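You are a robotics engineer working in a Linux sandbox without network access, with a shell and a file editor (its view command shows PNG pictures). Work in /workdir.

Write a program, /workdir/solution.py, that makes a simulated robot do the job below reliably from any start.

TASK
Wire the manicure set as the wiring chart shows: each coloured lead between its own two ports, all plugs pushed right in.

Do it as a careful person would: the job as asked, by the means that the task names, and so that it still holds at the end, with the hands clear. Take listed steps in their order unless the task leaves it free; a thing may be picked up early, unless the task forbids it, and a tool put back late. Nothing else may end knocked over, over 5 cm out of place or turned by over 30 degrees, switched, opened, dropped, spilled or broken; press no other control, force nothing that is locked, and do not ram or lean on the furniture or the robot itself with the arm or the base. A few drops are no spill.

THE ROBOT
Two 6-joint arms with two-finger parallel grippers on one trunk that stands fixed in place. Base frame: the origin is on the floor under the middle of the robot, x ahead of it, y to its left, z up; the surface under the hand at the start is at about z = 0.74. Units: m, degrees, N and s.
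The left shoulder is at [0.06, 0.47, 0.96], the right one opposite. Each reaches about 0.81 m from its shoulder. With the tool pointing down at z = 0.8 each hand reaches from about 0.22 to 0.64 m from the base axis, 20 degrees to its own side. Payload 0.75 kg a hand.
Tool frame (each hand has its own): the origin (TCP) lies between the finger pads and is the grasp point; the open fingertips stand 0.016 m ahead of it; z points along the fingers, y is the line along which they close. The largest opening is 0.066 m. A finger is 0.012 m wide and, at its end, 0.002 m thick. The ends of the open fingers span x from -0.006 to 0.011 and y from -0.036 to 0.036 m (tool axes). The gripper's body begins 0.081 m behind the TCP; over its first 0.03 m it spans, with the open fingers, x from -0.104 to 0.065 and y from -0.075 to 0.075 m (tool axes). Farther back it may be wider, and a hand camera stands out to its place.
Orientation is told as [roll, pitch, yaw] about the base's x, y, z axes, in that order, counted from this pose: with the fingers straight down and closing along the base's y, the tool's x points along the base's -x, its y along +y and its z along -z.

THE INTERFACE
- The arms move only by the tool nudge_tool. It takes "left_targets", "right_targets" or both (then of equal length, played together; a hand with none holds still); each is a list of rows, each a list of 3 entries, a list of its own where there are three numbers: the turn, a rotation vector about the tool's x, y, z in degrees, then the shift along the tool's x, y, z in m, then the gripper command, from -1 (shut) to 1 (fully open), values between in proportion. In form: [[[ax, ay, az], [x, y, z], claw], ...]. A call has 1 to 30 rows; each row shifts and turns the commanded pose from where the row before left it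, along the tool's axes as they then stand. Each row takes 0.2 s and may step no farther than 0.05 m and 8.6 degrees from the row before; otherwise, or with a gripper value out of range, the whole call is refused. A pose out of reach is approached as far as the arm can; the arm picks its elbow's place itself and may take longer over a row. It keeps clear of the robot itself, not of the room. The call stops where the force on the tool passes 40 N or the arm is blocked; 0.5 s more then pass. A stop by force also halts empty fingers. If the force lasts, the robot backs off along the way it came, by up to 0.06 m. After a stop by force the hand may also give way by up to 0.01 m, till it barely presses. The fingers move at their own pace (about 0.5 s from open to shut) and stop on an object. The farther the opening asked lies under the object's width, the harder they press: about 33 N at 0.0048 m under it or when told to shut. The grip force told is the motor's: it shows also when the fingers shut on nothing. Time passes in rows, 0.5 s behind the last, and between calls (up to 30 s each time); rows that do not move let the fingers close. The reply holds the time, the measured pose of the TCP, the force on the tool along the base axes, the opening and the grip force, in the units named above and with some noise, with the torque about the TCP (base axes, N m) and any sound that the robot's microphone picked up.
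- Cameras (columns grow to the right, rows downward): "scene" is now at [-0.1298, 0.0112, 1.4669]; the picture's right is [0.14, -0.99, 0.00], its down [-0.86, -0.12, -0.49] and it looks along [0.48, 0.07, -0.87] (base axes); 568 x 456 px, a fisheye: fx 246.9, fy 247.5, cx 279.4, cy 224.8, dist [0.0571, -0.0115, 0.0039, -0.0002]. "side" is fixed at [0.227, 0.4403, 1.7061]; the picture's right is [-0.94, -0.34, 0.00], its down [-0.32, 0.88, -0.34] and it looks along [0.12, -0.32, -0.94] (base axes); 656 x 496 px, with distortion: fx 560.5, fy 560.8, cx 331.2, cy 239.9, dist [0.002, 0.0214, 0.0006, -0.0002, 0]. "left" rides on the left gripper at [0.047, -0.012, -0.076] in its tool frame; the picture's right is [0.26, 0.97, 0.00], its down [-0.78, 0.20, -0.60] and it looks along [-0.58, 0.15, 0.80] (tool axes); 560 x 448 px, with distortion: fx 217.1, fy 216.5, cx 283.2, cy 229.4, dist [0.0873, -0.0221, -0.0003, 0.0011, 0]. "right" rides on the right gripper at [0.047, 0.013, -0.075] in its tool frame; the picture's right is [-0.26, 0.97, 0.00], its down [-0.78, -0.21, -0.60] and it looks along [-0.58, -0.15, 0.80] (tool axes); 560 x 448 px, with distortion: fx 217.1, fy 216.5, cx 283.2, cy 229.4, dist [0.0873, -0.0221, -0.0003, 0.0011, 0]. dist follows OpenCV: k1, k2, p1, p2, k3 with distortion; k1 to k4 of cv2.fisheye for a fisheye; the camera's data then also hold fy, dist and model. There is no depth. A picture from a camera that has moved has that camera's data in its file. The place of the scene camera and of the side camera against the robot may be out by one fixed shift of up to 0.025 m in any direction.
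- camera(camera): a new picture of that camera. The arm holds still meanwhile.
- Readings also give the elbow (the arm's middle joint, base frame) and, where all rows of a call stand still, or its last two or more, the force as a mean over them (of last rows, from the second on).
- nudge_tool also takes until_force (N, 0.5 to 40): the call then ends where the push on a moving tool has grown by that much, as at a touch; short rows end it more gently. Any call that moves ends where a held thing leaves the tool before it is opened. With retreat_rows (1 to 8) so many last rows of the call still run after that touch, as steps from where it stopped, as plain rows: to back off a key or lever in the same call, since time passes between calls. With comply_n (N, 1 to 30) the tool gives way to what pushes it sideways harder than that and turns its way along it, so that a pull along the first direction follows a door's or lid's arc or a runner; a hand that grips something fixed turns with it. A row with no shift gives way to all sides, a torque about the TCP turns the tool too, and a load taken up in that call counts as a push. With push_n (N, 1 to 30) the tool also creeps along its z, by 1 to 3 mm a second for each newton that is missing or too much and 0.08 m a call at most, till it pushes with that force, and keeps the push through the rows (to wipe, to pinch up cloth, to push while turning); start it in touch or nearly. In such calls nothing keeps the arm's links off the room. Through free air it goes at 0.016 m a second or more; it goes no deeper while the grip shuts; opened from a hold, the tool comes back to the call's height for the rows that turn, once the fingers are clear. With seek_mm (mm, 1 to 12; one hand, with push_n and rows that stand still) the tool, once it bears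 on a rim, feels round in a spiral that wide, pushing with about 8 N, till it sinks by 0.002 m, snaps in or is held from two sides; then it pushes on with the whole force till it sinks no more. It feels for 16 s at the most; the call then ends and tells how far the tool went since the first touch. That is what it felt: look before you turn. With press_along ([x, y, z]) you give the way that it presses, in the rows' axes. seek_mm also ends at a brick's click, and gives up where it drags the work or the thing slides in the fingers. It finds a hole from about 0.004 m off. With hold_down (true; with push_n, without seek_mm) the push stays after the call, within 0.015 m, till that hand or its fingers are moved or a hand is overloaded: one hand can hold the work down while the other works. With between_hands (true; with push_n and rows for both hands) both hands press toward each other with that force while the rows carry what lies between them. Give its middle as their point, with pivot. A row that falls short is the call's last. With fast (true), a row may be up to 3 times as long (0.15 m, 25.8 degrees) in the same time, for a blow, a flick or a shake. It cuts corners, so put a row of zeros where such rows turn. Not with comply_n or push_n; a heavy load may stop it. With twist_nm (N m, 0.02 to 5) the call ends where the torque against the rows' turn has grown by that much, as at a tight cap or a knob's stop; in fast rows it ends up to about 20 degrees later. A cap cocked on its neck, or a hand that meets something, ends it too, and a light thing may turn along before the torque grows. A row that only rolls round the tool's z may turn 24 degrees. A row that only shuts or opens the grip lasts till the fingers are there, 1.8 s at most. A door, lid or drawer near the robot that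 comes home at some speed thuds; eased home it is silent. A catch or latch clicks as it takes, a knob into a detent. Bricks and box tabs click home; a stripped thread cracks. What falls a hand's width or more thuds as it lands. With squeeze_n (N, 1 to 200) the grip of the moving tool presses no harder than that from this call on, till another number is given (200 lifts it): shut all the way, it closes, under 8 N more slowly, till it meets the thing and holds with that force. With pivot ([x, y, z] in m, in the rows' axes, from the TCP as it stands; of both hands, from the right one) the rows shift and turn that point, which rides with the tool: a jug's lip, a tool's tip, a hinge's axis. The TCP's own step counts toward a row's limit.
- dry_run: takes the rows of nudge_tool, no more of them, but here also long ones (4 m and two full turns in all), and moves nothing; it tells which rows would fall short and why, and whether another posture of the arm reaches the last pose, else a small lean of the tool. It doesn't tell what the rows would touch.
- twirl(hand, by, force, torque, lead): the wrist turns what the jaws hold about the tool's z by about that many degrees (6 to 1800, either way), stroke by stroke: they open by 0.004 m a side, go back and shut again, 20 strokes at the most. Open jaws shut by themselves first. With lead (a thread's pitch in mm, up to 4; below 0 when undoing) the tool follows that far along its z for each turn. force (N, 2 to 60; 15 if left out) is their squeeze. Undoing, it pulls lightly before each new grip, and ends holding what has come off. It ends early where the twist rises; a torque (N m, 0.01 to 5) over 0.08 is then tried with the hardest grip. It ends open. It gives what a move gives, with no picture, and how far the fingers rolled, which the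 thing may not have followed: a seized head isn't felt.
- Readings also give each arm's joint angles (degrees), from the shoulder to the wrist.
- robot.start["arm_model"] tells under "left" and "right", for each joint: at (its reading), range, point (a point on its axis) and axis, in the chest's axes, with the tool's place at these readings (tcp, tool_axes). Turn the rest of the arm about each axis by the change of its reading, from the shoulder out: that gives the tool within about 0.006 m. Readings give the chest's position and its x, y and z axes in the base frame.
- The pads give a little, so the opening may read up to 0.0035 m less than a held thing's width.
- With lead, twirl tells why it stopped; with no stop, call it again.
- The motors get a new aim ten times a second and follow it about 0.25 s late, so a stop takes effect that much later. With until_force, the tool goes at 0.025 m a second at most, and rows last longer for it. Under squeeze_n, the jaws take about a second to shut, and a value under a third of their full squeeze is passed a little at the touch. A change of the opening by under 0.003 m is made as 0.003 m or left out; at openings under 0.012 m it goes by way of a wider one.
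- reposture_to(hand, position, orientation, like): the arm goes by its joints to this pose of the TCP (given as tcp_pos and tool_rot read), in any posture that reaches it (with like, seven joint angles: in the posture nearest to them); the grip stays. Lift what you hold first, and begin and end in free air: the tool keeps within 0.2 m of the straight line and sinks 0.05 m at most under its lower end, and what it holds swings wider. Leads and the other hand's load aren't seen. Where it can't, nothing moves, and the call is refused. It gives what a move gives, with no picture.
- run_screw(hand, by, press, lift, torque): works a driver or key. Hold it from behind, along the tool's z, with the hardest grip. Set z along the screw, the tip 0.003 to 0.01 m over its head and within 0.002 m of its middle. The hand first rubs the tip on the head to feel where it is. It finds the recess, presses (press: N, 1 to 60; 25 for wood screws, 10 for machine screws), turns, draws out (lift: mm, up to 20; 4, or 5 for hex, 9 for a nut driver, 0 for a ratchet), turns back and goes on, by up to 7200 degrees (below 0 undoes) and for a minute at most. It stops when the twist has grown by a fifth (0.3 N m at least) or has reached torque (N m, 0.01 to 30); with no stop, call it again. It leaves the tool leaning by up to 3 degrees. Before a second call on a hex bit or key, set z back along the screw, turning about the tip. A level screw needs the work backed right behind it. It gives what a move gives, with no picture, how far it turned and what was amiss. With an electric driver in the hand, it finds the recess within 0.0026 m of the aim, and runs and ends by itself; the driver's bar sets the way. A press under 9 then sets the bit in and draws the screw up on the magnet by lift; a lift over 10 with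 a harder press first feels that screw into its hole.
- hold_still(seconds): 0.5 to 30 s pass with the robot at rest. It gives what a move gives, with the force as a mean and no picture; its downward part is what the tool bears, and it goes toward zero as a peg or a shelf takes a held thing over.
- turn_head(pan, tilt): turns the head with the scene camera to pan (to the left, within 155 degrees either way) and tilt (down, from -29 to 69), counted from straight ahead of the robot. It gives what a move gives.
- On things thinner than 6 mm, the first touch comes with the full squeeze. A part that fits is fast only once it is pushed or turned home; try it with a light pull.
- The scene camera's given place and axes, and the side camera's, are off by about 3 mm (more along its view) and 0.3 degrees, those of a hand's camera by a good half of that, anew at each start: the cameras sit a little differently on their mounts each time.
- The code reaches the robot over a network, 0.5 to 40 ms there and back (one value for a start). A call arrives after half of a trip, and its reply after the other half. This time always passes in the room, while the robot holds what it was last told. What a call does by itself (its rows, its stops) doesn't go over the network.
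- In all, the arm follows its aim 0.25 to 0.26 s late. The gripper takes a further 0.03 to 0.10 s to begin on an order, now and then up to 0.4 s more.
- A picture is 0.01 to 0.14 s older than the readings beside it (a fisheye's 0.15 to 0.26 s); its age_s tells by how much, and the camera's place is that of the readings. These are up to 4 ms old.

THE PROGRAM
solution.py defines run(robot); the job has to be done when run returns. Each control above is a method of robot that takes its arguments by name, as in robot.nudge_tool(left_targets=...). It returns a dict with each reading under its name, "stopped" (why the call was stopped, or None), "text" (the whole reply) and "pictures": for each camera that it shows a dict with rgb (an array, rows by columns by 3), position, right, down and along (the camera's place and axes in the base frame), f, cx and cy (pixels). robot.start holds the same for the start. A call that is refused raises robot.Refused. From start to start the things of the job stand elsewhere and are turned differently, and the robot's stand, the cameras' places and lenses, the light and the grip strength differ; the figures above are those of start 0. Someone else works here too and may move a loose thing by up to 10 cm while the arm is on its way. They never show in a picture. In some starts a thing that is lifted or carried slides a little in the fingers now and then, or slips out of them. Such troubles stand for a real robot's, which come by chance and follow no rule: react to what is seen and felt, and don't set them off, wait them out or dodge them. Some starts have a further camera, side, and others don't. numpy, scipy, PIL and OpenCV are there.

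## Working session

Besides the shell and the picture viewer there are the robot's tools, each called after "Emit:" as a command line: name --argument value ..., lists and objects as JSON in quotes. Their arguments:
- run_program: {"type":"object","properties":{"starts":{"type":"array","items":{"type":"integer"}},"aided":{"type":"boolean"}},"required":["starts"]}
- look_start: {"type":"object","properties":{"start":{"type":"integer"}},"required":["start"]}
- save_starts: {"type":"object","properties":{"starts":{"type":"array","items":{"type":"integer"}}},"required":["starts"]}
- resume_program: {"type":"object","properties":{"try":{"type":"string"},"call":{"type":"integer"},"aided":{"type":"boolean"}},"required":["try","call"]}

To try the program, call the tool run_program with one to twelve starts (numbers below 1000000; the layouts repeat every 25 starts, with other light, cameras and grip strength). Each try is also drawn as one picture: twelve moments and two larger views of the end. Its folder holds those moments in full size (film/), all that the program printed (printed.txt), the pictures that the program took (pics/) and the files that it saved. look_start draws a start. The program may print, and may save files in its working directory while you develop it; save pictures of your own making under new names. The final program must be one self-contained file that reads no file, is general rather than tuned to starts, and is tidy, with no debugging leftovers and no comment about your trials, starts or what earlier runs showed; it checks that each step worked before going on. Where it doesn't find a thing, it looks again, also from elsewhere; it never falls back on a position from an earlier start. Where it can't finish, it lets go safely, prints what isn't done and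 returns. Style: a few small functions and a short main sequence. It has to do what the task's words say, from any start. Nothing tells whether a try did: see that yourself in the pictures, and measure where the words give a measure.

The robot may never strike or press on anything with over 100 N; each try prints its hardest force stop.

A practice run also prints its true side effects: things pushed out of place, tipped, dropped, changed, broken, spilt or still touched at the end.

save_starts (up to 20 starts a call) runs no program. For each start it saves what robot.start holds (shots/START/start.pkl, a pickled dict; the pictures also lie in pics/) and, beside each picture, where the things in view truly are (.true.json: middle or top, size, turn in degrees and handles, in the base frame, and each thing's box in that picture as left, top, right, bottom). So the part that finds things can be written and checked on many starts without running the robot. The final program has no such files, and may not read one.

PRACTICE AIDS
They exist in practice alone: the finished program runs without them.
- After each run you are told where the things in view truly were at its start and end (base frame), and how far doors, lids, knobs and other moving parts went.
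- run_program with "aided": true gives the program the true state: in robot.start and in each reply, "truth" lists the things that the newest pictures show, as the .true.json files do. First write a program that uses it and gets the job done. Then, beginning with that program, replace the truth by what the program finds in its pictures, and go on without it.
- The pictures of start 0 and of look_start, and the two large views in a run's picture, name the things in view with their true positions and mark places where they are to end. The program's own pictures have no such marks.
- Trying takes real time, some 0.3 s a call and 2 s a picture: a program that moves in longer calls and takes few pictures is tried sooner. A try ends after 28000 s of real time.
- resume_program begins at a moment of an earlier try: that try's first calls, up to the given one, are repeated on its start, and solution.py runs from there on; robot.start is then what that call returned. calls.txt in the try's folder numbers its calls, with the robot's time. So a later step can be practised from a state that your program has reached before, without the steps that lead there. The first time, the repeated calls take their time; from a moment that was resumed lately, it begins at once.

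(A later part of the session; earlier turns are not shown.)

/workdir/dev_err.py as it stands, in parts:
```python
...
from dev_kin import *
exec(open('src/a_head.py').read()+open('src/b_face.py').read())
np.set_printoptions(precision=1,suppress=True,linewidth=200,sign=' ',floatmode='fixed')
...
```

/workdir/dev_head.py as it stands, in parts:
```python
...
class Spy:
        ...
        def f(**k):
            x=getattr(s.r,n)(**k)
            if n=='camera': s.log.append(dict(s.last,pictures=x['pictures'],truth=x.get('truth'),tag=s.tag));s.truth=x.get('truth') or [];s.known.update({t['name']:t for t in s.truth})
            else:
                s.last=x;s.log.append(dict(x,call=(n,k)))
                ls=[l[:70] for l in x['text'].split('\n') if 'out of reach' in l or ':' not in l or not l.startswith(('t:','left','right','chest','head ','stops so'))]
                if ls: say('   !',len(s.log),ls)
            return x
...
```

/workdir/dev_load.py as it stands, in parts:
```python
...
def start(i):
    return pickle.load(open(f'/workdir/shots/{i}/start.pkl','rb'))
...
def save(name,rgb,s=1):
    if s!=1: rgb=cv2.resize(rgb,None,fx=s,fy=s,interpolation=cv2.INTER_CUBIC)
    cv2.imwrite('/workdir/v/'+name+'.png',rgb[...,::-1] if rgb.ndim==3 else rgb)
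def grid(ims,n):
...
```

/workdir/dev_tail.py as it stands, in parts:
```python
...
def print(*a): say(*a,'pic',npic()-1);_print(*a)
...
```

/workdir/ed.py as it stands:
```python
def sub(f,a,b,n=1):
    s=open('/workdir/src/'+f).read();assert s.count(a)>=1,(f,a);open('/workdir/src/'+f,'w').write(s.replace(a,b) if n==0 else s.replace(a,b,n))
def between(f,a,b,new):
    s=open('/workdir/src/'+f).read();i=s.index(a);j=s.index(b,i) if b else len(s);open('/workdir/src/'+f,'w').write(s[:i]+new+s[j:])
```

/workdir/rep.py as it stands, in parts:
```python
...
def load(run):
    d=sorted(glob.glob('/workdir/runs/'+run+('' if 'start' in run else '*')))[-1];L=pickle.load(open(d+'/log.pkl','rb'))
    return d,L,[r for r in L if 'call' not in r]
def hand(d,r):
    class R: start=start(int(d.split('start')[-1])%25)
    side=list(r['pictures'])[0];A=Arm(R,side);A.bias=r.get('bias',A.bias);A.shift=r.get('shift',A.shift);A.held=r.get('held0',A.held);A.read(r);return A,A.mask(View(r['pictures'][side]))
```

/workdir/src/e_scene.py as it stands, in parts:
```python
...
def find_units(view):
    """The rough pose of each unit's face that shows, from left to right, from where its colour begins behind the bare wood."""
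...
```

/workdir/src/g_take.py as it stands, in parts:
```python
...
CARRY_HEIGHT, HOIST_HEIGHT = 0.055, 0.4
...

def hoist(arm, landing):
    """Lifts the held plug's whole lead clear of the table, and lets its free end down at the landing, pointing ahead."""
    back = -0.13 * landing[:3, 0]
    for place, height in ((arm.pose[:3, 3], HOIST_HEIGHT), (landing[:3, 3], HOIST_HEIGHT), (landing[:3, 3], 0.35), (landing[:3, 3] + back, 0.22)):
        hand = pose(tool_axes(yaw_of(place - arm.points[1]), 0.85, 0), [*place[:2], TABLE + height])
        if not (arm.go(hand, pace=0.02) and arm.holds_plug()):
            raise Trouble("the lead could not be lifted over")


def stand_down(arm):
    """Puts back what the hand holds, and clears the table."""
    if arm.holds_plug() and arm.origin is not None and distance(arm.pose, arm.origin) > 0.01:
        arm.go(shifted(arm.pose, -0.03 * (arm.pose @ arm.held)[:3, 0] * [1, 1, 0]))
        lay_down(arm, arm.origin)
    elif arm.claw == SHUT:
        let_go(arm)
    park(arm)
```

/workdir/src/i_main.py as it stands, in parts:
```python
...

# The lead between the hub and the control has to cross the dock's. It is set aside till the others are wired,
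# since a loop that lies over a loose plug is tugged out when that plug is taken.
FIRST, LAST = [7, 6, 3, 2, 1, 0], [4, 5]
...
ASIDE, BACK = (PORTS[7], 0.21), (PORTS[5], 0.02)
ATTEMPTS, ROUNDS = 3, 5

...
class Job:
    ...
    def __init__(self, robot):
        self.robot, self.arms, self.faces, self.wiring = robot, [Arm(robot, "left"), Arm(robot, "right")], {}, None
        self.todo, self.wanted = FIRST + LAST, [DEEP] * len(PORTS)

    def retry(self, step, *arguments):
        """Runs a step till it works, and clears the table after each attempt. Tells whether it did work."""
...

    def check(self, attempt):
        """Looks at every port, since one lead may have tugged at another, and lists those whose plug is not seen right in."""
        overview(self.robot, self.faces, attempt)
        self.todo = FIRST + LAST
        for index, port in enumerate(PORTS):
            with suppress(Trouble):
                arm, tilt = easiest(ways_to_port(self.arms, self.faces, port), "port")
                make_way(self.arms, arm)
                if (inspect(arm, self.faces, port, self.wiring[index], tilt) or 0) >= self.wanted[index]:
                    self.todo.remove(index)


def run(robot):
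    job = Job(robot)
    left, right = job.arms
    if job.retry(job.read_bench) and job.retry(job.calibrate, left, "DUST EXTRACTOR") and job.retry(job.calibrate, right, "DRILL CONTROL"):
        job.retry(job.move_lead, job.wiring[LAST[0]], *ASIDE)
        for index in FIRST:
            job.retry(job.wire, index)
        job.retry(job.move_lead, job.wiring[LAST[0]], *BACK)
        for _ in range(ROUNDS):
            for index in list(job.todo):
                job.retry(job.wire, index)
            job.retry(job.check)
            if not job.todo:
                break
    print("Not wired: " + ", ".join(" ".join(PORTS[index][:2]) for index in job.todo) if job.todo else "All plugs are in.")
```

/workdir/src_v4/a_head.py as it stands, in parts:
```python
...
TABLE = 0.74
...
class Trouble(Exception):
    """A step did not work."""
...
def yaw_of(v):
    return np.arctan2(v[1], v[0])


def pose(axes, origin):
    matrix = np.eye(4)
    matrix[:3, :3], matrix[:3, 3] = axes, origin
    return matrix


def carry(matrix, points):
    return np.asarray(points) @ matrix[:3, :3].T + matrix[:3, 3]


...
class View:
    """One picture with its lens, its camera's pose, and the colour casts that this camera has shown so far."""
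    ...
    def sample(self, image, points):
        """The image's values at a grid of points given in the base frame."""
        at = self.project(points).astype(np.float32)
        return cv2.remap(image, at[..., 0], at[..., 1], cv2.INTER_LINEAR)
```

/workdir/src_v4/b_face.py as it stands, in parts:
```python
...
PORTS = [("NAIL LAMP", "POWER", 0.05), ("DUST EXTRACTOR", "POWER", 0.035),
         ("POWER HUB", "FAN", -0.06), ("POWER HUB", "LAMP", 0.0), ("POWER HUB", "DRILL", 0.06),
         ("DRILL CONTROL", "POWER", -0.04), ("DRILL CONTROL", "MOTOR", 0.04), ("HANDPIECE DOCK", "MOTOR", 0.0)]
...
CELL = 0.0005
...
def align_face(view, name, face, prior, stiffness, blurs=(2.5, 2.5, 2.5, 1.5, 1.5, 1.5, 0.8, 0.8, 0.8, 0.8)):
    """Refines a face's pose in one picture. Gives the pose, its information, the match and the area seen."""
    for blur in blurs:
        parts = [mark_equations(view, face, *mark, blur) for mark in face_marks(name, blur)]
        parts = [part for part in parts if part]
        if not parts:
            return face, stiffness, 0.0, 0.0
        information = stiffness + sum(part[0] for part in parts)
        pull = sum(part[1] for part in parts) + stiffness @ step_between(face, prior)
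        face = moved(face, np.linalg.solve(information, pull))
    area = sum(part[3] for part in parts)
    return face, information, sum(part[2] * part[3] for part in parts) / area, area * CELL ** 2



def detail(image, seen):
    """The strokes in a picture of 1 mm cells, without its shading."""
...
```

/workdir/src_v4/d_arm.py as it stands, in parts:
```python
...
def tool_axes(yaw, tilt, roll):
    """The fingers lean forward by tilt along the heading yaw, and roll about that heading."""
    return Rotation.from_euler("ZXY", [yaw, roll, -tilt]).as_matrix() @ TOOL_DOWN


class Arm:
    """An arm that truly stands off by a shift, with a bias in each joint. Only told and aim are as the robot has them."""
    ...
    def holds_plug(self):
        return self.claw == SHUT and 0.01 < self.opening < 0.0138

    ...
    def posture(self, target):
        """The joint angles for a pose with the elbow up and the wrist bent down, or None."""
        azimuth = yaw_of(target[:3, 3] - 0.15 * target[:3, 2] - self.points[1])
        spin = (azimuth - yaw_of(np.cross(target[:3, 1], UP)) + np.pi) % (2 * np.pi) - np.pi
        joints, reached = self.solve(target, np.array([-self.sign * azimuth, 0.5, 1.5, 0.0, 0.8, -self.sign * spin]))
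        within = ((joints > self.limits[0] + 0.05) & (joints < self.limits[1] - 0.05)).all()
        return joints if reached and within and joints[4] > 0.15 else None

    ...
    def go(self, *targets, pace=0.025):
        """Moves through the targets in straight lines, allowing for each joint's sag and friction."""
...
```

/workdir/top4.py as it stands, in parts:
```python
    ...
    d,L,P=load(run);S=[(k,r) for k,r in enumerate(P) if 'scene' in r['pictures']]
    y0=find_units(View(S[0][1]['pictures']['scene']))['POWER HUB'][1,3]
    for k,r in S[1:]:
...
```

View /workdir/v/g1.png

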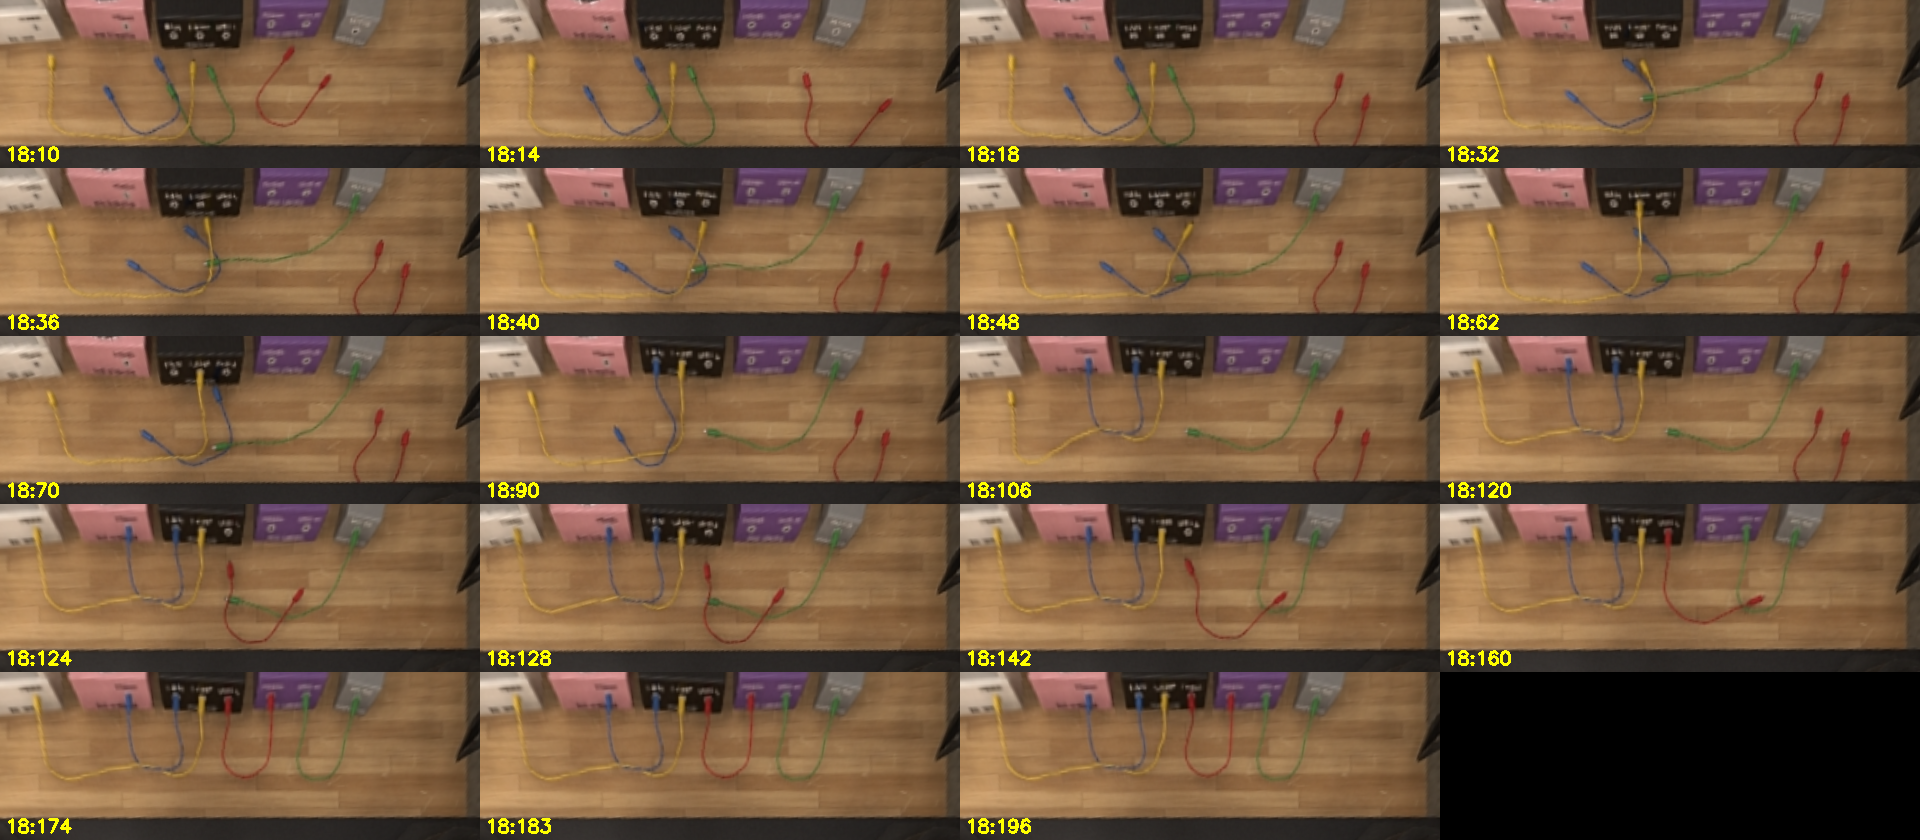

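```bash
cd /workdir; cat rep.py lib.py dev_load.py | head -70; cat > all25.py <<'E'
from rep import *
import pickle
ims=[]
for s in range(25):
    st=pickle.load(open(f'shots/{s}/start.pkl','rb'))
    v=View(st['pictures']['scene']);f=find_units(v)
    y0=f['POWER HUB'][1,3] if 'POWER HUB' in f else 0.1
    x,y=np.mgrid[0.6:0.18:-0.0025,y0+.5:y0-.5:-0.0025]
    im=v.sample(v.rgb,np.dstack([x,y,0*x+TABLE+.005])).copy();cv2.putText(im,str(s),(5,160),0,.6,(255,255,0),2);ims.append(im)
save('g1',grid(ims,5))
E
python all25.py
```

```text
from lib import *
import sys
def load(run):
    d=sorted(glob.glob('/workdir/runs/'+run+('' if 'start' in run else '*')))[-1];L=pickle.load(open(d+'/log.pkl','rb'))
    return d,L,[r for r in L if 'call' not in r]
def hand(d,r):
    class R: start=start(int(d.split('start')[-1])%25)
    side=list(r['pictures'])[0];A=Arm(R,side);A.bias=r.get('bias',A.bias);A.shift=r.get('shift',A.shift);A.held=r.get('held0',A.held);A.read(r);return A,A.mask(View(r['pictures'][side]))
import glob
exec(''.join(open(f).read() for f in sorted(glob.glob('/workdir/src/*.py'))))
np.set_printoptions(precision=2,suppress=True,linewidth=170)
from dev_load import *
def true_plug(t):
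    a=np.radians(t['yaw']+90);R=Rotation.from_euler('ZY',[a,-np.radians(t['tilt']-90)]).as_matrix()
    return pose(R,np.array(t['centre']))
def true_face(t):
    f=heading(np.radians(t['yaw']+90));return pose(np.array([[f[1],-f[0],0],UP,-f]).T,np.array([*t['centre'][:2],.744])-.075*f)
def draw_plug(view,plug,colour,box=None,s=5):
    pts,n=plug_outline(view,plug);pl=view.project(carry(plug,pts));o,c=colour_edges(view,colour,pl,n,2)
    c0=view.project(plug[:3,3]).astype(int)-[40,55]
    M=np.array([[-s,0,s*(c0[0]+80)],[0,-s,s*(c0[1]+100)]],float)
    im=cv2.warpAffine(view.rgb,M,(80*s,100*s),flags=cv2.INTER_CUBIC);im=np.uint8(255*(im/255.)**.7)
    f=lambda p:tuple(np.int32(np.round(M[:,:2]@p+M[:,2])))
    for p,nn,oo,cc in zip(pl,n,o,c):
        cv2.circle(im,f(p),1,(255,255,255),-1)
        if cc: cv2.circle(im,f(p+nn*oo),1,(255,0,255),-1)
    cv2.circle(im,f(view.project(carry(plug,[PIN_TIP,0,0]))),2,(0,255,255),-1)
    return im
import pickle, json, numpy as np, cv2, glob, os
def start(i):
    return pickle.load(open(f'/workdir/shots/{i}/start.pkl','rb'))
def truth(i):
    out={}
    for f in sorted(glob.glob(f'/workdir/shots/{i}/pics/*.true.json')):
        for t in json.load(open(f))['things']:
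            out[(t['name'],tuple(t['centre']))]=t
    return list(out.values())
def save(name,rgb,s=1):
    if s!=1: rgb=cv2.resize(rgb,None,fx=s,fy=s,interpolation=cv2.INTER_CUBIC)
    cv2.imwrite('/workdir/v/'+name+'.png',rgb[...,::-1] if rgb.ndim==3 else rgb)
def grid(ims,n):
    h=max(i.shape[0] for i in ims); w=max(i.shape[1] for i in ims)
    rows=(len(ims)+n-1)//n
    G=np.zeros((rows*h,n*w,3),np.uint8)
    for k,i in enumerate(ims):
        if i.ndim==2: i=np.dstack([i]*3)
        G[k//n*h:k//n*h+i.shape[0],k%n*w:k%n*w+i.shape[1]]=i
    return G
```

View /workdir/v/g1.png

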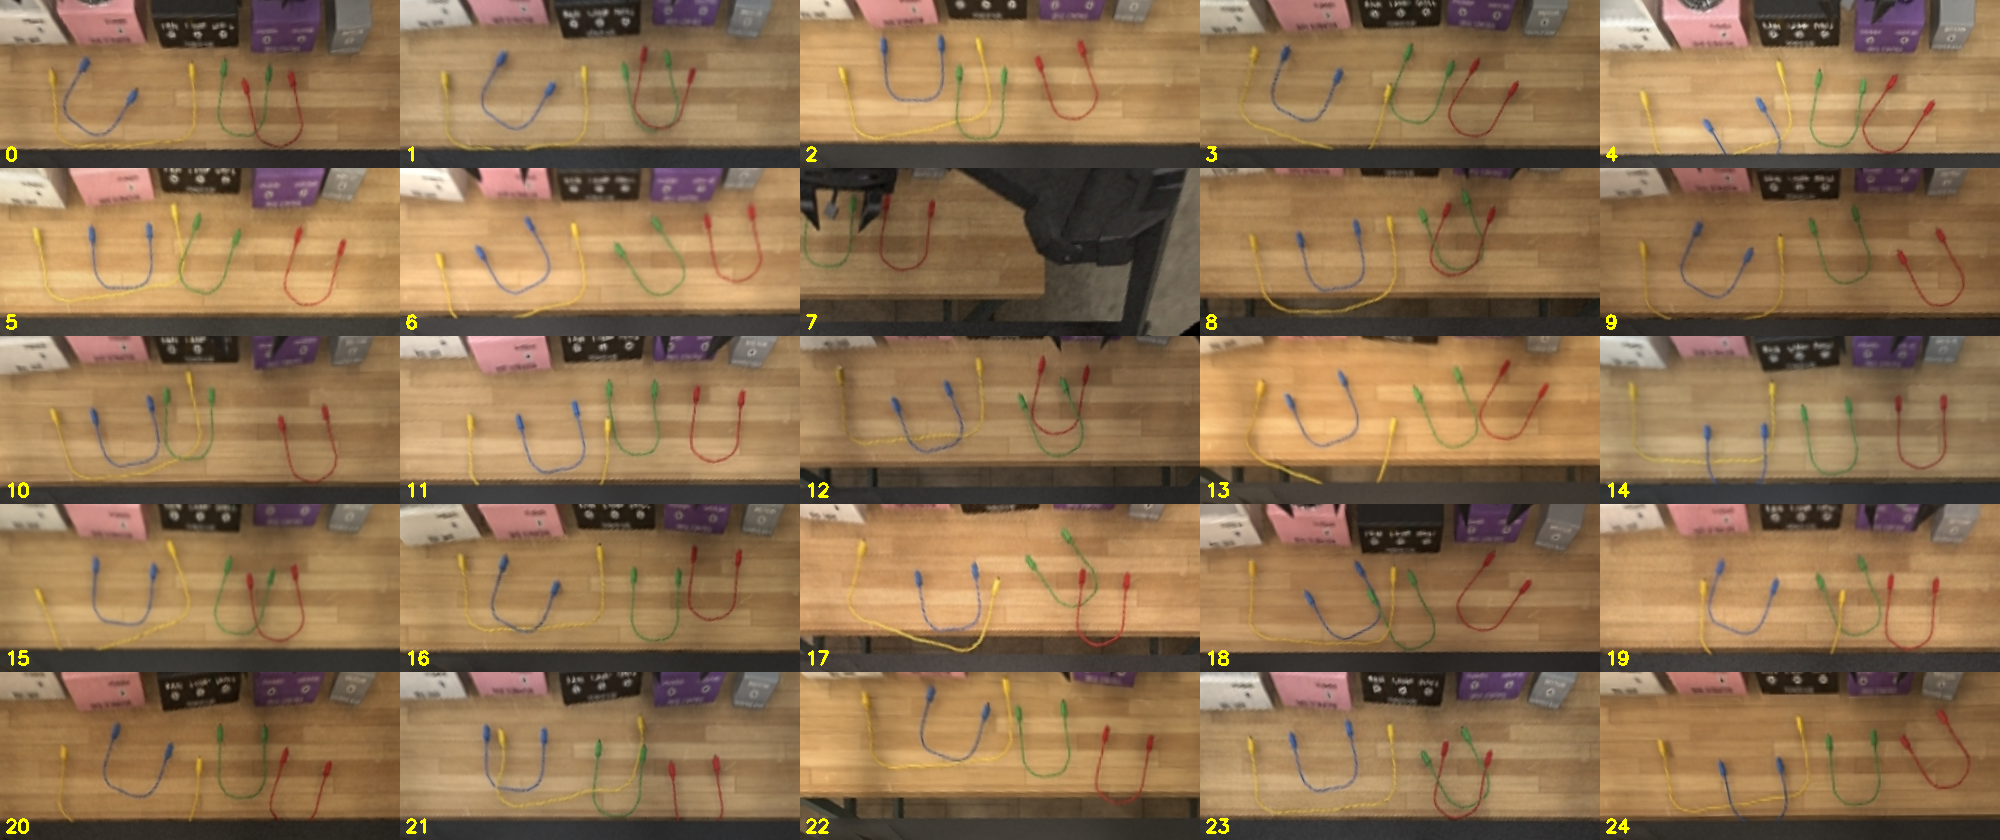

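```bash
cd /workdir; cat > t12.py <<'E'
from rep import *
for run in ['024_start18','024_start7','024_start22','024_start19','024_start21','024_start17']:
    d,L,P=load(run)
    for i,r in enumerate(L):
        if 'call' in r and 'out of reach' in r['text']:
            print(run,i,[l for l in r['text'].split('\n') if 'reach' in l],r['right_tcp_pos'],r['right_tool_rot'],r['right_joint angles'])
st=start(18);print(st['arm_model']['right']['range'])
class R: start=st
A=Arm(R,'right')
for x in (0.2,0.23,0.26,0.3):
  for y in (-0.2,-0.35,-0.5,-0.56):
    o=[]
    for tilt in (0.85,0.6,0.4,0.2):
        j=A.posture(pose(tool_axes(yaw_of(np.array([x,y,0])-A.points[1]),tilt,0),[x,y,TABLE+0.22]))
        o.append(None if j is None else np.degrees(j[[1,2,4]]).round().astype(int).tolist())
    print(x,y,o)
E
python t12.py
```

```text
024_start18 41 ["right hand out of reach, approached as far as the arm can: row 10 (row 10: the arm would meet the robot's body; short by 0.005 m and 0.0 degrees)"] [0.2268, -0.4964, 0.964] [1.6, -51.4, -10.8] [-11.9, -80.7, 0.0, 166.6, 3.7, 42.9, -3.4]
024_start18 42 ["right hand out of reach, approached as far as the arm can: row 1 (row 1: the arm would meet the robot's body; short by 0.01 m and 0.0 degrees)"] [0.2255, -0.4964, 0.9632] [1.6, -51.3, -10.8] [-12.2, -81.3, 0.0, 166.7, 3.9, 43.3, -3.8]
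[[-175.0, 175.0], [-104.0, 70.0], [0.0, 0.0], [2.0, 178.0], [-175.0, 175.0], [-105.0, 126.0], [-175.0, 175.0]]
0.2 -0.2 [[-31, 152, 10], [-26, 142, 30], [-20, 134, 44], [-14, 125, 57]]
0.2 -0.35 [[-71, 165, 37], [-59, 157, 48], [-49, 150, 56], [-40, 144, 64]]
0.2 -0.5 [[-89, 166, 54], [-73, 159, 59], [-61, 154, 65], [-51, 148, 71]]
0.2 -0.56 [[-79, 166, 44], [-65, 158, 52], [-54, 152, 60], [-44, 146, 67]]
0.23 -0.2 [None, [-23, 140, 29], [-17, 131, 44], [-11, 123, 57]]
0.23 -0.35 [[-61, 164, 29], [-51, 155, 42], [-43, 148, 52], [-34, 141, 62]]
0.23 -0.5 [[-76, 166, 42], [-63, 158, 51], [-52, 151, 58], [-43, 145, 66]]
0.23 -0.56 [[-68, 165, 34], [-56, 156, 46], [-47, 149, 55], [-38, 143, 64]]
0.26 -0.2 [None, [-19, 137, 28], [-14, 128, 43], [-8, 119, 57]]
0.26 -0.35 [[-52, 161, 22], [-44, 152, 38], [-36, 144, 49], [-28, 137, 60]]
0.26 -0.5 [[-64, 164, 31], [-53, 155, 43], [-44, 148, 53], [-35, 142, 62]]
0.26 -0.56 [[-57, 163, 26], [-48, 153, 40], [-40, 146, 51], [-32, 139, 61]]
0.3 -0.2 [None, [-14, 132, 28], [-9, 123, 43], [-3, 114, 58]]
0.3 -0.35 [[-40, 157, 15], [-34, 147, 33], [-28, 139, 46], [-21, 132, 58]]
0.3 -0.5 [[-49, 160, 20], [-41, 151, 36], [-34, 143, 48], [-27, 136, 59]]
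0.3 -0.56 [[-44, 159, 17], [-38, 149, 34], [-31, 141, 47], [-24, 134, 58]]
```

```bash
cd /workdir; cp -r src src_v5; python - <<'E'
from ed import *
between('g_take.py','def hoist(','def stand_down','''def hoist(arm, landing):
    """Lifts the held plug's whole lead clear of the table, and lets its free end down at the landing, pointing ahead."""
    start, end, behind = arm.pose[:3, 3], landing[:3, 3], carry(landing, [-0.13, 0, 0])
    for place, height, tilt in ((start, HOIST_HEIGHT, 0.85), (end, HOIST_HEIGHT, 0.85), (end, 0.35, 0.8), (behind, 0.22, 0.45)):
        hand = pose(tool_axes(yaw_of(place - arm.points[1]), tilt, 0), [*place[:2], TABLE + height])
        if not (arm.go(hand, pace=0.02) and arm.holds_plug()):
            raise Trouble("the lead could not be lifted over")


''')
between('i_main.py','# The lead between the hub','ATTEMPTS, ROUNDS','''# The lead between the hub and the control has to cross the dock's. It is set aside while that one is wired,
# since a loop that lies over a loose plug is tugged out when that plug is taken.
HUB_PORTS, DOCK_PORTS, CROSSING_PORTS = [3, 2, 1, 0], [7, 6], [4, 5]
ORDER = HUB_PORTS + DOCK_PORTS + CROSSING_PORTS
# Where that lead is laid: before which port, and how far to the right of it its right end.
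ASIDE, BACK = (PORTS[7], 0.21), (PORTS[5], 0.0)
''')
sub('i_main.py','self.todo, self.wanted = FIRST + LAST,','self.todo, self.wanted = list(ORDER),')
sub('i_main.py','self.todo = FIRST + LAST','self.todo = list(ORDER)')
sub('i_main.py','''    def check(self''','''    def wire_all(self, indices):
        """Wires these ports. One that fails gets another turn after the others, whose leads may have been in its way."""
        for index in indices * 2:
            if index in self.todo:
                self.retry(self.wire, index)

    def check(self''')
between('i_main.py','        job.retry(job.move_lead, job.wiring[LAST[0]], *ASIDE)','            job.retry(job.check)','''        crossing = job.wiring[CROSSING_PORTS[0]]
        job.wire_all(HUB_PORTS)
        job.retry(job.move_lead, crossing, *ASIDE)
        job.wire_all(DOCK_PORTS)
        job.retry(job.move_lead, crossing, *BACK)
        for _ in range(ROUNDS):
            job.wire_all(ORDER)
''')
sub('i_main.py','ATTEMPTS, ROUNDS = 3, 5','ATTEMPTS, ROUNDS = 3, 4')
sub('b_face.py','area * CELL ** 2\n\n\n\ndef detail','area * CELL ** 2\n\n\ndef detail')
E
sh mk.sh; tail -22 src/i_main.py
```

```text
            with suppress(Trouble):
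                arm, tilt = easiest(ways_to_port(self.arms, self.faces, port), "port")
                make_way(self.arms, arm)
                if (inspect(arm, self.faces, port, self.wiring[index], tilt) or 0) >= self.wanted[index]:
                    self.todo.remove(index)


def run(robot):
    job = Job(robot)
    left, right = job.arms
    if job.retry(job.read_bench) and job.retry(job.calibrate, left, "DUST EXTRACTOR") and job.retry(job.calibrate, right, "DRILL CONTROL"):
        crossing = job.wiring[CROSSING_PORTS[0]]
        job.wire_all(HUB_PORTS)
        job.retry(job.move_lead, crossing, *ASIDE)
        job.wire_all(DOCK_PORTS)
        job.retry(job.move_lead, crossing, *BACK)
        for _ in range(ROUNDS):
            job.wire_all(ORDER)
            job.retry(job.check)
            if not job.todo:
                break
    print("Not wired: " + ", ".join(" ".join(PORTS[index][:2]) for index in job.todo) if job.todo else "All plugs are in.")
```

Emit:
run_program --starts '[18,21,11,13,14,15,16,20,23,24]' --aided true

```text
start 18: the program ran to its end; ended at 639 s after 580 calls; force stops 18, the hardest at 52 N; side effects: none; picture: runs/025_start18/film.png
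truly, at the start (base frame, m): yellow lead middle [0.28, 0.212, 0.743]; yellow plug middle [0.417, 0.375, 0.747], turned -93.0 degrees; yellow plug middle [0.4, 0.036, 0.747], turned -93.0 degrees; blue lead middle [0.301, 0.132, 0.743]; blue plug middle [0.344, 0.238, 0.747], turned -60.0 degrees; blue plug middle [0.414, 0.117, 0.747], turned -59.0 degrees; green lead middle [0.28, -0.006, 0.743]; green plug middle [0.348, 0.088, 0.747], turned -60.0 degrees; green plug middle [0.39, -0.01, 0.747], turned -66.0 degrees; red lead middle [0.325, -0.178, 0.743]; red plug middle [0.437, -0.194, 0.747], turned -127.0 degrees; red plug middle [0.37, -0.281, 0.747], turned -127.0 degrees; drill control middle [0.555, -0.185, 0.79], turned -90.0 degrees; power hub middle [0.529, 0.019, 0.783], turned -90.0 degrees; dust extractor middle [0.552, 0.219, 0.784], turned -93.0 degrees; handpiece dock middle [0.537, -0.356, 0.848], turned -103.0 degrees
truly, at the end (base frame, m): yellow lead middle [0.329, 0.206, 0.753]; yellow plug middle [0.463, 0.39, 0.78], turned -86.0 degrees; yellow plug middle [0.44, 0.019, 0.78], turned -92.0 degrees; blue lead middle [0.366, 0.125, 0.759]; blue plug middle [0.467, 0.181, 0.78], turned -90.0 degrees; blue plug middle [0.44, 0.079, 0.78], turned -90.0 degrees; green lead middle [0.37, -0.261, 0.759]; green plug middle [0.467, -0.225, 0.78], turned -91.0 degrees; green plug middle [0.462, -0.337, 0.78], turned -103.0 degrees; red lead middle [0.357, -0.098, 0.769]; red plug middle [0.467, -0.145, 0.78], turned 90.0 degrees; red plug middle [0.441, -0.041, 0.78], turned 91.0 degrees; nail lamp middle [0.548, 0.448, 0.816], turned -85.0 degrees; handpiece dock middle [0.549, -0.358, 0.848], turned -104.0 degrees; dust extractor middle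 [0.556, 0.216, 0.784], turned -90.0 degrees
Trouble: the fingers did not close on the red plug
Trouble: the fingers did not close on the red plug
Trouble: the fingers did not close on the red plug
All plugs are in.
cpu 123 tries 13

start 21: the program ran to its end; ended at 550 s after 507 calls; force stops 18, the hardest at 45 N; side effects: none; picture: runs/025_start21/film.png
truly, at the start (base frame, m): yellow lead middle [0.315, 0.147, 0.743]; yellow plug middle [0.423, 0.303, 0.747], turned -84.0 degrees; yellow plug middle [0.458, -0.035, 0.747], turned -84.0 degrees; blue lead middle [0.34, 0.276, 0.743]; blue plug middle [0.433, 0.341, 0.747], turned -93.0 degrees; blue plug middle [0.426, 0.202, 0.747], turned -93.0 degrees; green lead middle [0.29, 0.025, 0.743]; green plug middle [0.395, 0.069, 0.747], turned -96.0 degrees; green plug middle [0.383, -0.04, 0.747], turned -96.0 degrees; red lead middle [0.254, -0.178, 0.742]; red plug middle [0.345, -0.111, 0.747], turned -82.0 degrees; red plug middle [0.359, -0.219, 0.747], turned -82.0 degrees; dust extractor middle [0.605, 0.275, 0.784], turned -90.0 degrees; drill control middle [0.583, -0.136, 0.79], turned -85.0 degrees; power hub middle [0.592, 0.07, 0.783], turned -82.0 degrees; nail lamp middle [0.596, 0.481, 0.816], turned -90.0 degrees
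truly, at the end (base frame, m): yellow lead middle [0.391, 0.256, 0.753]; yellow plug middle [0.515, 0.427, 0.78], turned -89.0 degrees; yellow plug middle [0.507, 0.06, 0.78], turned -84.0 degrees; blue lead middle [0.421, 0.177, 0.758]; blue plug middle [0.516, 0.239, 0.779], turned -90.0 degrees; blue plug middle [0.501, 0.12, 0.78], turned -83.0 degrees; green lead middle [0.419, -0.228, 0.76]; green plug middle [0.516, -0.172, 0.78], turned -92.0 degrees; green plug middle [0.513, -0.298, 0.78], turned -99.0 degrees; red lead middle [0.418, -0.05, 0.76]; red plug middle [0.514, 0.0, 0.78], turned -82.0 degrees; red plug middle [0.517, -0.092, 0.78], turned -90.0 degrees; nail lamp middle [0.602, 0.48, 0.816], turned -88.0 degrees; handpiece dock middle [0.601, -0.31, 0.848], turned -98.0 degrees; dust extractor middle [0.606, 0.275, 0.784], turned -90.0 degrees
All plugs are in.
cpu 103 tries 10

start 11: the program ran to its end; ended at 505 s after 482 calls; force stops 18, the hardest at 53 N; side effects: none; picture: runs/025_start11/film.png
truly, at the start (base frame, m): yellow lead middle [0.241, 0.175, 0.72]; yellow plug middle [0.369, 0.337, 0.747], turned -91.0 degrees; yellow plug middle [0.359, 0.005, 0.747], turned -92.0 degrees; blue lead middle [0.297, 0.128, 0.743]; blue plug middle [0.368, 0.218, 0.747], turned -76.0 degrees; blue plug middle [0.401, 0.082, 0.747], turned -76.0 degrees; green lead middle [0.35, -0.062, 0.743]; green plug middle [0.449, 0.002, 0.747], turned -91.0 degrees; green plug middle [0.448, -0.108, 0.747], turned -91.0 degrees; red lead middle [0.333, -0.255, 0.743]; red plug middle [0.437, -0.21, 0.747], turned -96.0 degrees; red plug middle [0.426, -0.319, 0.747], turned -96.0 degrees; drill control middle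 [0.596, -0.178, 0.79], turned -89.0 degrees; power hub middle [0.595, 0.02, 0.783], turned -87.0 degrees; dust extractor middle [0.571, 0.231, 0.784], turned -85.0 degrees; handpiece dock middle [0.581, -0.335, 0.848], turned -97.0 degrees
truly, at the end (base frame, m): yellow lead middle [0.391, 0.196, 0.754]; yellow plug middle [0.511, 0.013, 0.78], turned -87.0 degrees; blue lead middle [0.42, 0.121, 0.762]; blue plug middle [0.51, 0.186, 0.781], turned -82.0 degrees; blue plug middle [0.508, 0.073, 0.78], turned -86.0 degrees; green lead middle [0.417, -0.277, 0.762]; green plug middle [0.514, -0.213, 0.78], turned -92.0 degrees; green plug middle [0.513, -0.331, 0.78], turned -96.0 degrees; red lead middle [0.418, -0.09, 0.762]; red plug middle [0.515, -0.046, 0.781], turned -88.0 degrees; red plug middle [0.515, -0.134, 0.78], turned -89.0 degrees; nail lamp middle [0.606, 0.435, 0.816], turned -90.0 degrees; handpiece dock middle [0.602, -0.34, 0.848], turned -96.0 degrees; dust extractor middle [0.593, 0.235, 0.784], turned -80.0 degrees
All plugs are in.
cpu 104 tries 10

start 13: the program ran to its end; ended at 1911 s after 1060 calls; force stops 6, the hardest at 40 N; side effects: none; picture: runs/025_start13/film.png
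truly, at the start (base frame, m): yellow lead middle [0.286, 0.385, 0.726]; yellow plug middle [0.453, 0.511, 0.747], turned -105.0 degrees; yellow plug middle [0.361, 0.188, 0.747], turned -104.0 degrees; blue lead middle [0.365, 0.341, 0.743]; blue plug middle [0.421, 0.44, 0.747], turned -67.0 degrees; blue plug middle [0.475, 0.311, 0.747], turned -67.0 degrees; green lead middle [0.369, 0.039, 0.743]; green plug middle [0.436, 0.128, 0.747], turned -64.0 degrees; green plug middle [0.484, 0.03, 0.747], turned -67.0 degrees; red lead middle [0.388, -0.082, 0.743]; red plug middle [0.502, -0.084, 0.747], turned -121.0 degrees; red plug middle [0.445, -0.178, 0.747], turned -121.0 degrees; dust extractor middle [0.653, 0.383, 0.784], turned -89.0 degrees; nail lamp middle [0.628, 0.611, 0.816], turned -80.0 degrees
truly, at the end (base frame, m): yellow lead middle [0.431, 0.35, 0.754]; yellow plug middle [0.56, 0.541, 0.78], turned -79.0 degrees; yellow plug middle [0.557, 0.173, 0.78], turned -95.0 degrees; blue lead middle [0.474, 0.29, 0.761]; blue plug middle [0.565, 0.346, 0.78], turned -89.0 degrees; blue plug middle [0.561, 0.233, 0.78], turned -94.0 degrees; green lead middle [0.469, -0.132, 0.76]; green plug middle [0.566, -0.077, 0.78], turned -87.0 degrees; green plug middle [0.565, -0.182, 0.78], turned -89.0 degrees; red lead middle [0.373, 0.105, 0.753]; red plug middle [0.552, 0.113, 0.78], turned -95.0 degrees; red plug middle [0.257, 0.089, 0.646], turned -175.0 degrees; nail lamp middle [0.636, 0.61, 0.816], turned -76.0 degrees; dust extractor middle [0.654, 0.383, 0.784], turned -88.0 degrees
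Trouble: there is no red plug under the hand
Trouble: there is no red plug under the hand
Trouble: there is no red plug under the hand
Trouble: there is no red plug under the hand
Trouble: there is no red plug under the hand
Trouble: there is no red plug under the hand
Trouble: there is no red plug under the hand
Trouble: there is no red plug under the hand
Trouble: there is no red plug under the hand
Trouble: there is no red plug under the hand
Trouble: there is no red plug under the hand
Trouble: there is no red plug under the hand
Trouble: there is no red plug under the hand
Trouble: there is no red plug under the hand
Trouble: there is no red plug under the hand
Trouble: there is no red plug under the hand
Trouble: there is no red plug under the hand
Trouble: there is no red plug under the hand
Trouble: there is no red plug under the hand
Trouble: there is no red plug under the hand
Trouble: there is no red plug under the hand
Trouble: there is no red plug under the hand
Trouble: there is no red plug under the hand
Trouble: there is no red plug under the hand
Trouble: there is no red plug under the hand
Trouble: there is no red plug under the hand
Trouble: there is no red plug under the hand
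Trouble: there is no red plug under the hand
Not wired: DRILL CONTROL POWER
cpu 347 tries 36

start 14: the program ran to its end; ended at 554 s after 509 calls; force stops 17, the hardest at 49 N; side effects: none; picture: runs/025_start14/film.png
truly, at the start (base frame, m): yellow lead middle [0.314, 0.357, 0.742]; yellow plug middle [0.443, 0.526, 0.747], turned -90.0 degrees; yellow plug middle [0.442, 0.186, 0.747], turned -90.0 degrees; blue lead middle [0.252, 0.275, 0.743]; blue plug middle [0.341, 0.346, 0.747], turned -90.0 degrees; blue plug middle [0.343, 0.206, 0.747], turned -88.0 degrees; green lead middle [0.297, 0.038, 0.743]; green plug middle [0.385, 0.109, 0.747], turned -80.0 degrees; green plug middle [0.404, 0.001, 0.747], turned -80.0 degrees; red lead middle [0.312, -0.178, 0.743]; red plug middle [0.409, -0.12, 0.747], turned -88.0 degrees; red plug middle [0.412, -0.23, 0.747], turned -88.0 degrees; dust extractor middle [0.605, 0.325, 0.784], turned -90.0 degrees; power hub middle [0.573, 0.122, 0.783], turned -86.0 degrees; drill control middle [0.576, -0.085, 0.79], turned -91.0 degrees; nail lamp middle [0.583, 0.533, 0.816], turned -95.0 degrees
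truly, at the end (base frame, m): yellow lead middle [0.38, 0.301, 0.753]; yellow plug middle [0.516, 0.487, 0.78], turned -93.0 degrees; yellow plug middle [0.486, 0.113, 0.78], turned -85.0 degrees; blue lead middle [0.41, 0.236, 0.762]; blue plug middle [0.516, 0.289, 0.78], turned -91.0 degrees; blue plug middle [0.48, 0.173, 0.78], turned -85.0 degrees; green lead middle [0.415, -0.173, 0.76]; green plug middle [0.508, -0.124, 0.78], turned -95.0 degrees; green plug middle [0.516, -0.224, 0.78], turned -91.0 degrees; red lead middle [0.406, -0.004, 0.759]; red plug middle [0.491, 0.054, 0.78], turned -85.0 degrees; red plug middle [0.514, -0.046, 0.78], turned -91.0 degrees; nail lamp middle [0.606, 0.535, 0.816], turned -90.0 degrees; dust extractor middle [0.606, 0.325, 0.784], turned -90.0 degrees
All plugs are in.
cpu 107 tries 10

start 15: the program ran to its end; ended at 569 s after 539 calls; force stops 14, the hardest at 60 N; side effects: none; picture: runs/025_start15/film.png
truly, at the start (base frame, m): yellow lead middle [0.291, 0.254, 0.742]; yellow plug middle [0.354, 0.458, 0.747], turned -70.0 degrees; yellow plug middle [0.47, 0.138, 0.747], turned -70.0 degrees; blue lead middle [0.332, 0.262, 0.743]; blue plug middle [0.429, 0.323, 0.747], turned -96.0 degrees; blue plug middle [0.414, 0.183, 0.747], turned -96.0 degrees; green lead middle [0.32, -0.024, 0.744]; green plug middle [0.429, 0.001, 0.747], turned -107.0 degrees; green plug middle [0.401, -0.104, 0.747], turned -105.0 degrees; red lead middle [0.305, -0.125, 0.743]; red plug middle [0.391, -0.051, 0.747], turned -83.0 degrees; red plug middle [0.414, -0.161, 0.747], turned -79.0 degrees; dust extractor middle [0.573, 0.276, 0.784], turned -94.0 degrees; nail lamp middle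 [0.596, 0.485, 0.816], turned -91.0 degrees; power hub middle [0.591, 0.065, 0.783], turned -92.0 degrees; drill control middle [0.605, -0.135, 0.79], turned -90.0 degrees
truly, at the end (base frame, m): yellow lead middle [0.386, 0.256, 0.754]; yellow plug middle [0.516, 0.433, 0.78], turned -91.0 degrees; yellow plug middle [0.51, 0.072, 0.78], turned -94.0 degrees; blue lead middle [0.424, 0.187, 0.763]; blue plug middle [0.515, 0.24, 0.78], turned -92.0 degrees; blue plug middle [0.514, 0.132, 0.78], turned -93.0 degrees; green lead middle [0.418, -0.224, 0.759]; green plug middle [0.517, -0.175, 0.78], turned -90.0 degrees; green plug middle [0.514, -0.28, 0.78], turned -95.0 degrees; red lead middle [0.415, -0.04, 0.759]; red plug middle [0.506, 0.013, 0.78], turned -95.0 degrees; red plug middle [0.517, -0.095, 0.78], turned -90.0 degrees; nail lamp middle [0.604, 0.484, 0.816], turned -89.0 degrees; dust extractor middle [0.603, 0.277, 0.784], turned -88.0 degrees; handpiece dock middle [0.603, -0.289, 0.848], turned -95.0 degrees
Trouble: the fingers did not close on the red plug
All plugs are in.
cpu 113 tries 11

start 16: the program ran to its end; ended at 532 s after 471 calls; force stops 9, the hardest at 44 N; side effects: none; picture: runs/025_start16/film.png
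truly, at the start (base frame, m): yellow lead middle [0.326, 0.316, 0.742]; yellow plug middle [0.444, 0.493, 0.747], turned -84.0 degrees; yellow plug middle [0.467, 0.154, 0.747], turned -86.0 degrees; blue lead middle [0.327, 0.362, 0.745]; blue plug middle [0.442, 0.392, 0.747], turned -110.0 degrees; blue plug middle [0.381, 0.266, 0.747], turned -110.0 degrees; green lead middle [0.311, 0.021, 0.743]; green plug middle [0.412, 0.072, 0.747], turned -92.0 degrees; green plug middle [0.408, -0.037, 0.747], turned -92.0 degrees; red lead middle [0.363, -0.121, 0.743]; red plug middle [0.467, -0.076, 0.747], turned -96.0 degrees; red plug middle [0.456, -0.186, 0.747], turned -96.0 degrees; dust extractor middle [0.584, 0.33, 0.784], turned -87.0 degrees; drill control middle [0.599, -0.083, 0.791], turned -95.0 degrees; nail lamp middle [0.573, 0.549, 0.816], turned -83.0 degrees; power hub middle [0.605, 0.115, 0.783], turned -90.0 degrees
truly, at the end (base frame, m): yellow lead middle [0.381, 0.291, 0.753]; yellow plug middle [0.495, 0.486, 0.78], turned -83.0 degrees; yellow plug middle [0.516, 0.114, 0.78], turned -89.0 degrees; blue lead middle [0.424, 0.227, 0.764]; blue plug middle [0.517, 0.175, 0.78], turned -90.0 degrees; green lead middle [0.416, -0.172, 0.76]; green plug middle [0.51, -0.119, 0.78], turned -95.0 degrees; green plug middle [0.514, -0.236, 0.78], turned -96.0 degrees; red lead middle [0.418, 0.01, 0.76]; red plug middle [0.517, 0.055, 0.78], turned -90.0 degrees; red plug middle [0.514, -0.04, 0.78], turned -92.0 degrees; nail lamp middle [0.576, 0.548, 0.816], turned -82.0 degrees; dust extractor middle [0.598, 0.332, 0.784], turned -84.0 degrees
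All plugs are in.
cpu 105 tries 10

start 20: the program ran to its end; ended at 507 s after 475 calls; force stops 16, the hardest at 45 N; side effects: none; picture: runs/025_start20/film.png
truly, at the start (base frame, m): yellow lead middle [0.249, 0.244, 0.726]; yellow plug middle [0.39, 0.396, 0.747], turned -95.0 degrees; yellow plug middle [0.36, 0.064, 0.747], turned -96.0 degrees; blue lead middle [0.336, 0.235, 0.743]; blue plug middle [0.445, 0.269, 0.747], turned -111.0 degrees; blue plug middle [0.396, 0.138, 0.747], turned -111.0 degrees; green lead middle [0.338, -0.041, 0.743]; green plug middle [0.438, 0.012, 0.747], turned -91.0 degrees; green plug middle [0.436, -0.097, 0.747], turned -91.0 degrees; red lead middle [0.27, -0.17, 0.743]; red plug middle [0.381, -0.145, 0.747], turned -107.0 degrees; red plug middle [0.349, -0.251, 0.747], turned -107.0 degrees; dust extractor middle [0.58, 0.284, 0.784], turned -85.0 degrees; drill control middle [0.587, -0.142, 0.79], turned -86.0 degrees; power hub middle [0.583, 0.068, 0.783], turned -83.0 degrees
truly, at the end (base frame, m): yellow lead middle [0.39, 0.24, 0.754]; yellow plug middle [0.502, 0.055, 0.78], turned -82.0 degrees; blue lead middle [0.413, 0.17, 0.764]; blue plug middle [0.511, 0.239, 0.781], turned -84.0 degrees; blue plug middle [0.492, 0.114, 0.78], turned -81.0 degrees; green lead middle [0.418, -0.231, 0.76]; green plug middle [0.517, -0.181, 0.78], turned -91.0 degrees; green plug middle [0.512, -0.297, 0.78], turned -102.0 degrees; red lead middle [0.417, -0.06, 0.761]; red plug middle [0.511, -0.004, 0.78], turned -83.0 degrees; red plug middle [0.516, -0.102, 0.78], turned -86.0 degrees; nail lamp middle [0.606, 0.485, 0.816], turned -90.0 degrees; handpiece dock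 middle [0.599, -0.315, 0.848], turned -102.0 degrees; dust extractor middle [0.595, 0.286, 0.784], turned -82.0 degrees
All plugs are in.
cpu 102 tries 10

start 23: the program ran to its end; ended at 525 s after 524 calls; force stops 14, the hardest at 47 N; side effects: none; picture: runs/025_start23/film.png
truly, at the start (base frame, m): yellow lead middle [0.289, 0.203, 0.742]; yellow plug middle [0.4, 0.385, 0.747], turned -84.0 degrees; yellow plug middle [0.435, 0.047, 0.747], turned -84.0 degrees; blue lead middle [0.34, 0.197, 0.743]; blue plug middle [0.413, 0.285, 0.747], turned -77.0 degrees; blue plug middle [0.444, 0.148, 0.747], turned -77.0 degrees; green lead middle [0.314, -0.136, 0.744]; green plug middle [0.372, -0.039, 0.747], turned -61.0 degrees; green plug middle [0.429, -0.136, 0.747], turned -61.0 degrees; red lead middle [0.287, -0.117, 0.744]; red plug middle [0.395, -0.085, 0.747], turned -101.0 degrees; red plug middle [0.372, -0.191, 0.747], turned -104.0 degrees; dust extractor middle [0.571, 0.22, 0.784], turned -94.0 degrees; nail lamp middle [0.568, 0.428, 0.816], turned -90.0 degrees; power hub middle [0.581, 0.015, 0.783], turned -93.0 degrees; drill control middle [0.594, -0.186, 0.79], turned -88.0 degrees
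truly, at the end (base frame, m): yellow lead middle [0.373, 0.193, 0.753]; yellow plug middle [0.512, 0.367, 0.78], turned -82.0 degrees; yellow plug middle [0.494, 0.019, 0.78], turned -93.0 degrees; blue lead middle [0.416, 0.135, 0.761]; blue plug middle [0.515, 0.184, 0.78], turned -89.0 degrees; blue plug middle [0.497, 0.079, 0.78], turned -92.0 degrees; green lead middle [0.418, -0.267, 0.76]; green plug middle [0.517, -0.222, 0.78], turned -92.0 degrees; green plug middle [0.512, -0.33, 0.781], turned -103.0 degrees; red lead middle [0.408, -0.098, 0.761]; red plug middle [0.492, -0.042, 0.78], turned -91.0 degrees; red plug middle [0.516, -0.144, 0.781], turned -88.0 degrees; nail lamp middle [0.594, 0.428, 0.816], turned -82.0 degrees; handpiece dock middle [0.599, -0.349, 0.848], turned -102.0 degrees
All plugs are in.
cpu 106 tries 10

start 24: the program ran to its end; ended at 531 s after 494 calls; force stops 11, the hardest at 42 N; side effects: none; picture: runs/025_start24/film.png
truly, at the start (base frame, m): yellow lead middle [0.3, 0.26, 0.742]; yellow plug middle [0.398, 0.449, 0.747], turned -80.0 degrees; yellow plug middle [0.454, 0.114, 0.747], turned -81.0 degrees; blue lead middle [0.259, 0.217, 0.745]; blue plug middle [0.345, 0.304, 0.747], turned -74.0 degrees; blue plug middle [0.353, 0.164, 0.747], turned -79.0 degrees; green lead middle [0.314, -0.021, 0.743]; green plug middle [0.407, 0.044, 0.747], turned -84.0 degrees; green plug middle [0.419, -0.065, 0.747], turned -84.0 degrees; red lead middle [0.356, -0.241, 0.743]; red plug middle [0.408, -0.141, 0.747], turned -56.0 degrees; red plug middle [0.469, -0.232, 0.747], turned -56.0 degrees; drill control middle [0.601, -0.076, 0.79], turned -89.0 degrees; dust extractor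 middle [0.605, 0.325, 0.784], turned -90.0 degrees; power hub middle [0.605, 0.115, 0.783], turned -90.0 degrees; handpiece dock middle [0.59, -0.235, 0.848], turned -102.0 degrees
truly, at the end (base frame, m): yellow lead middle [0.393, 0.297, 0.753]; yellow plug middle [0.517, 0.485, 0.78], turned -90.0 degrees; yellow plug middle [0.517, 0.115, 0.78], turned -90.0 degrees; blue lead middle [0.426, 0.231, 0.764]; blue plug middle [0.516, 0.289, 0.78], turned -90.0 degrees; blue plug middle [0.517, 0.175, 0.78], turned -90.0 degrees; green lead middle [0.418, -0.159, 0.76]; green plug middle [0.517, -0.115, 0.78], turned -91.0 degrees; green plug middle [0.512, -0.22, 0.78], turned -102.0 degrees; red lead middle [0.42, 0.008, 0.76]; red plug middle [0.517, 0.055, 0.78], turned -90.0 degrees; red plug middle [0.517, -0.036, 0.78], turned -88.0 degrees; nail lamp middle [0.606, 0.535, 0.816], turned -90.0 degrees; dust extractor middle [0.606, 0.325, 0.784], turned -90.0 degrees
All plugs are in.
cpu 107 tries 10
```

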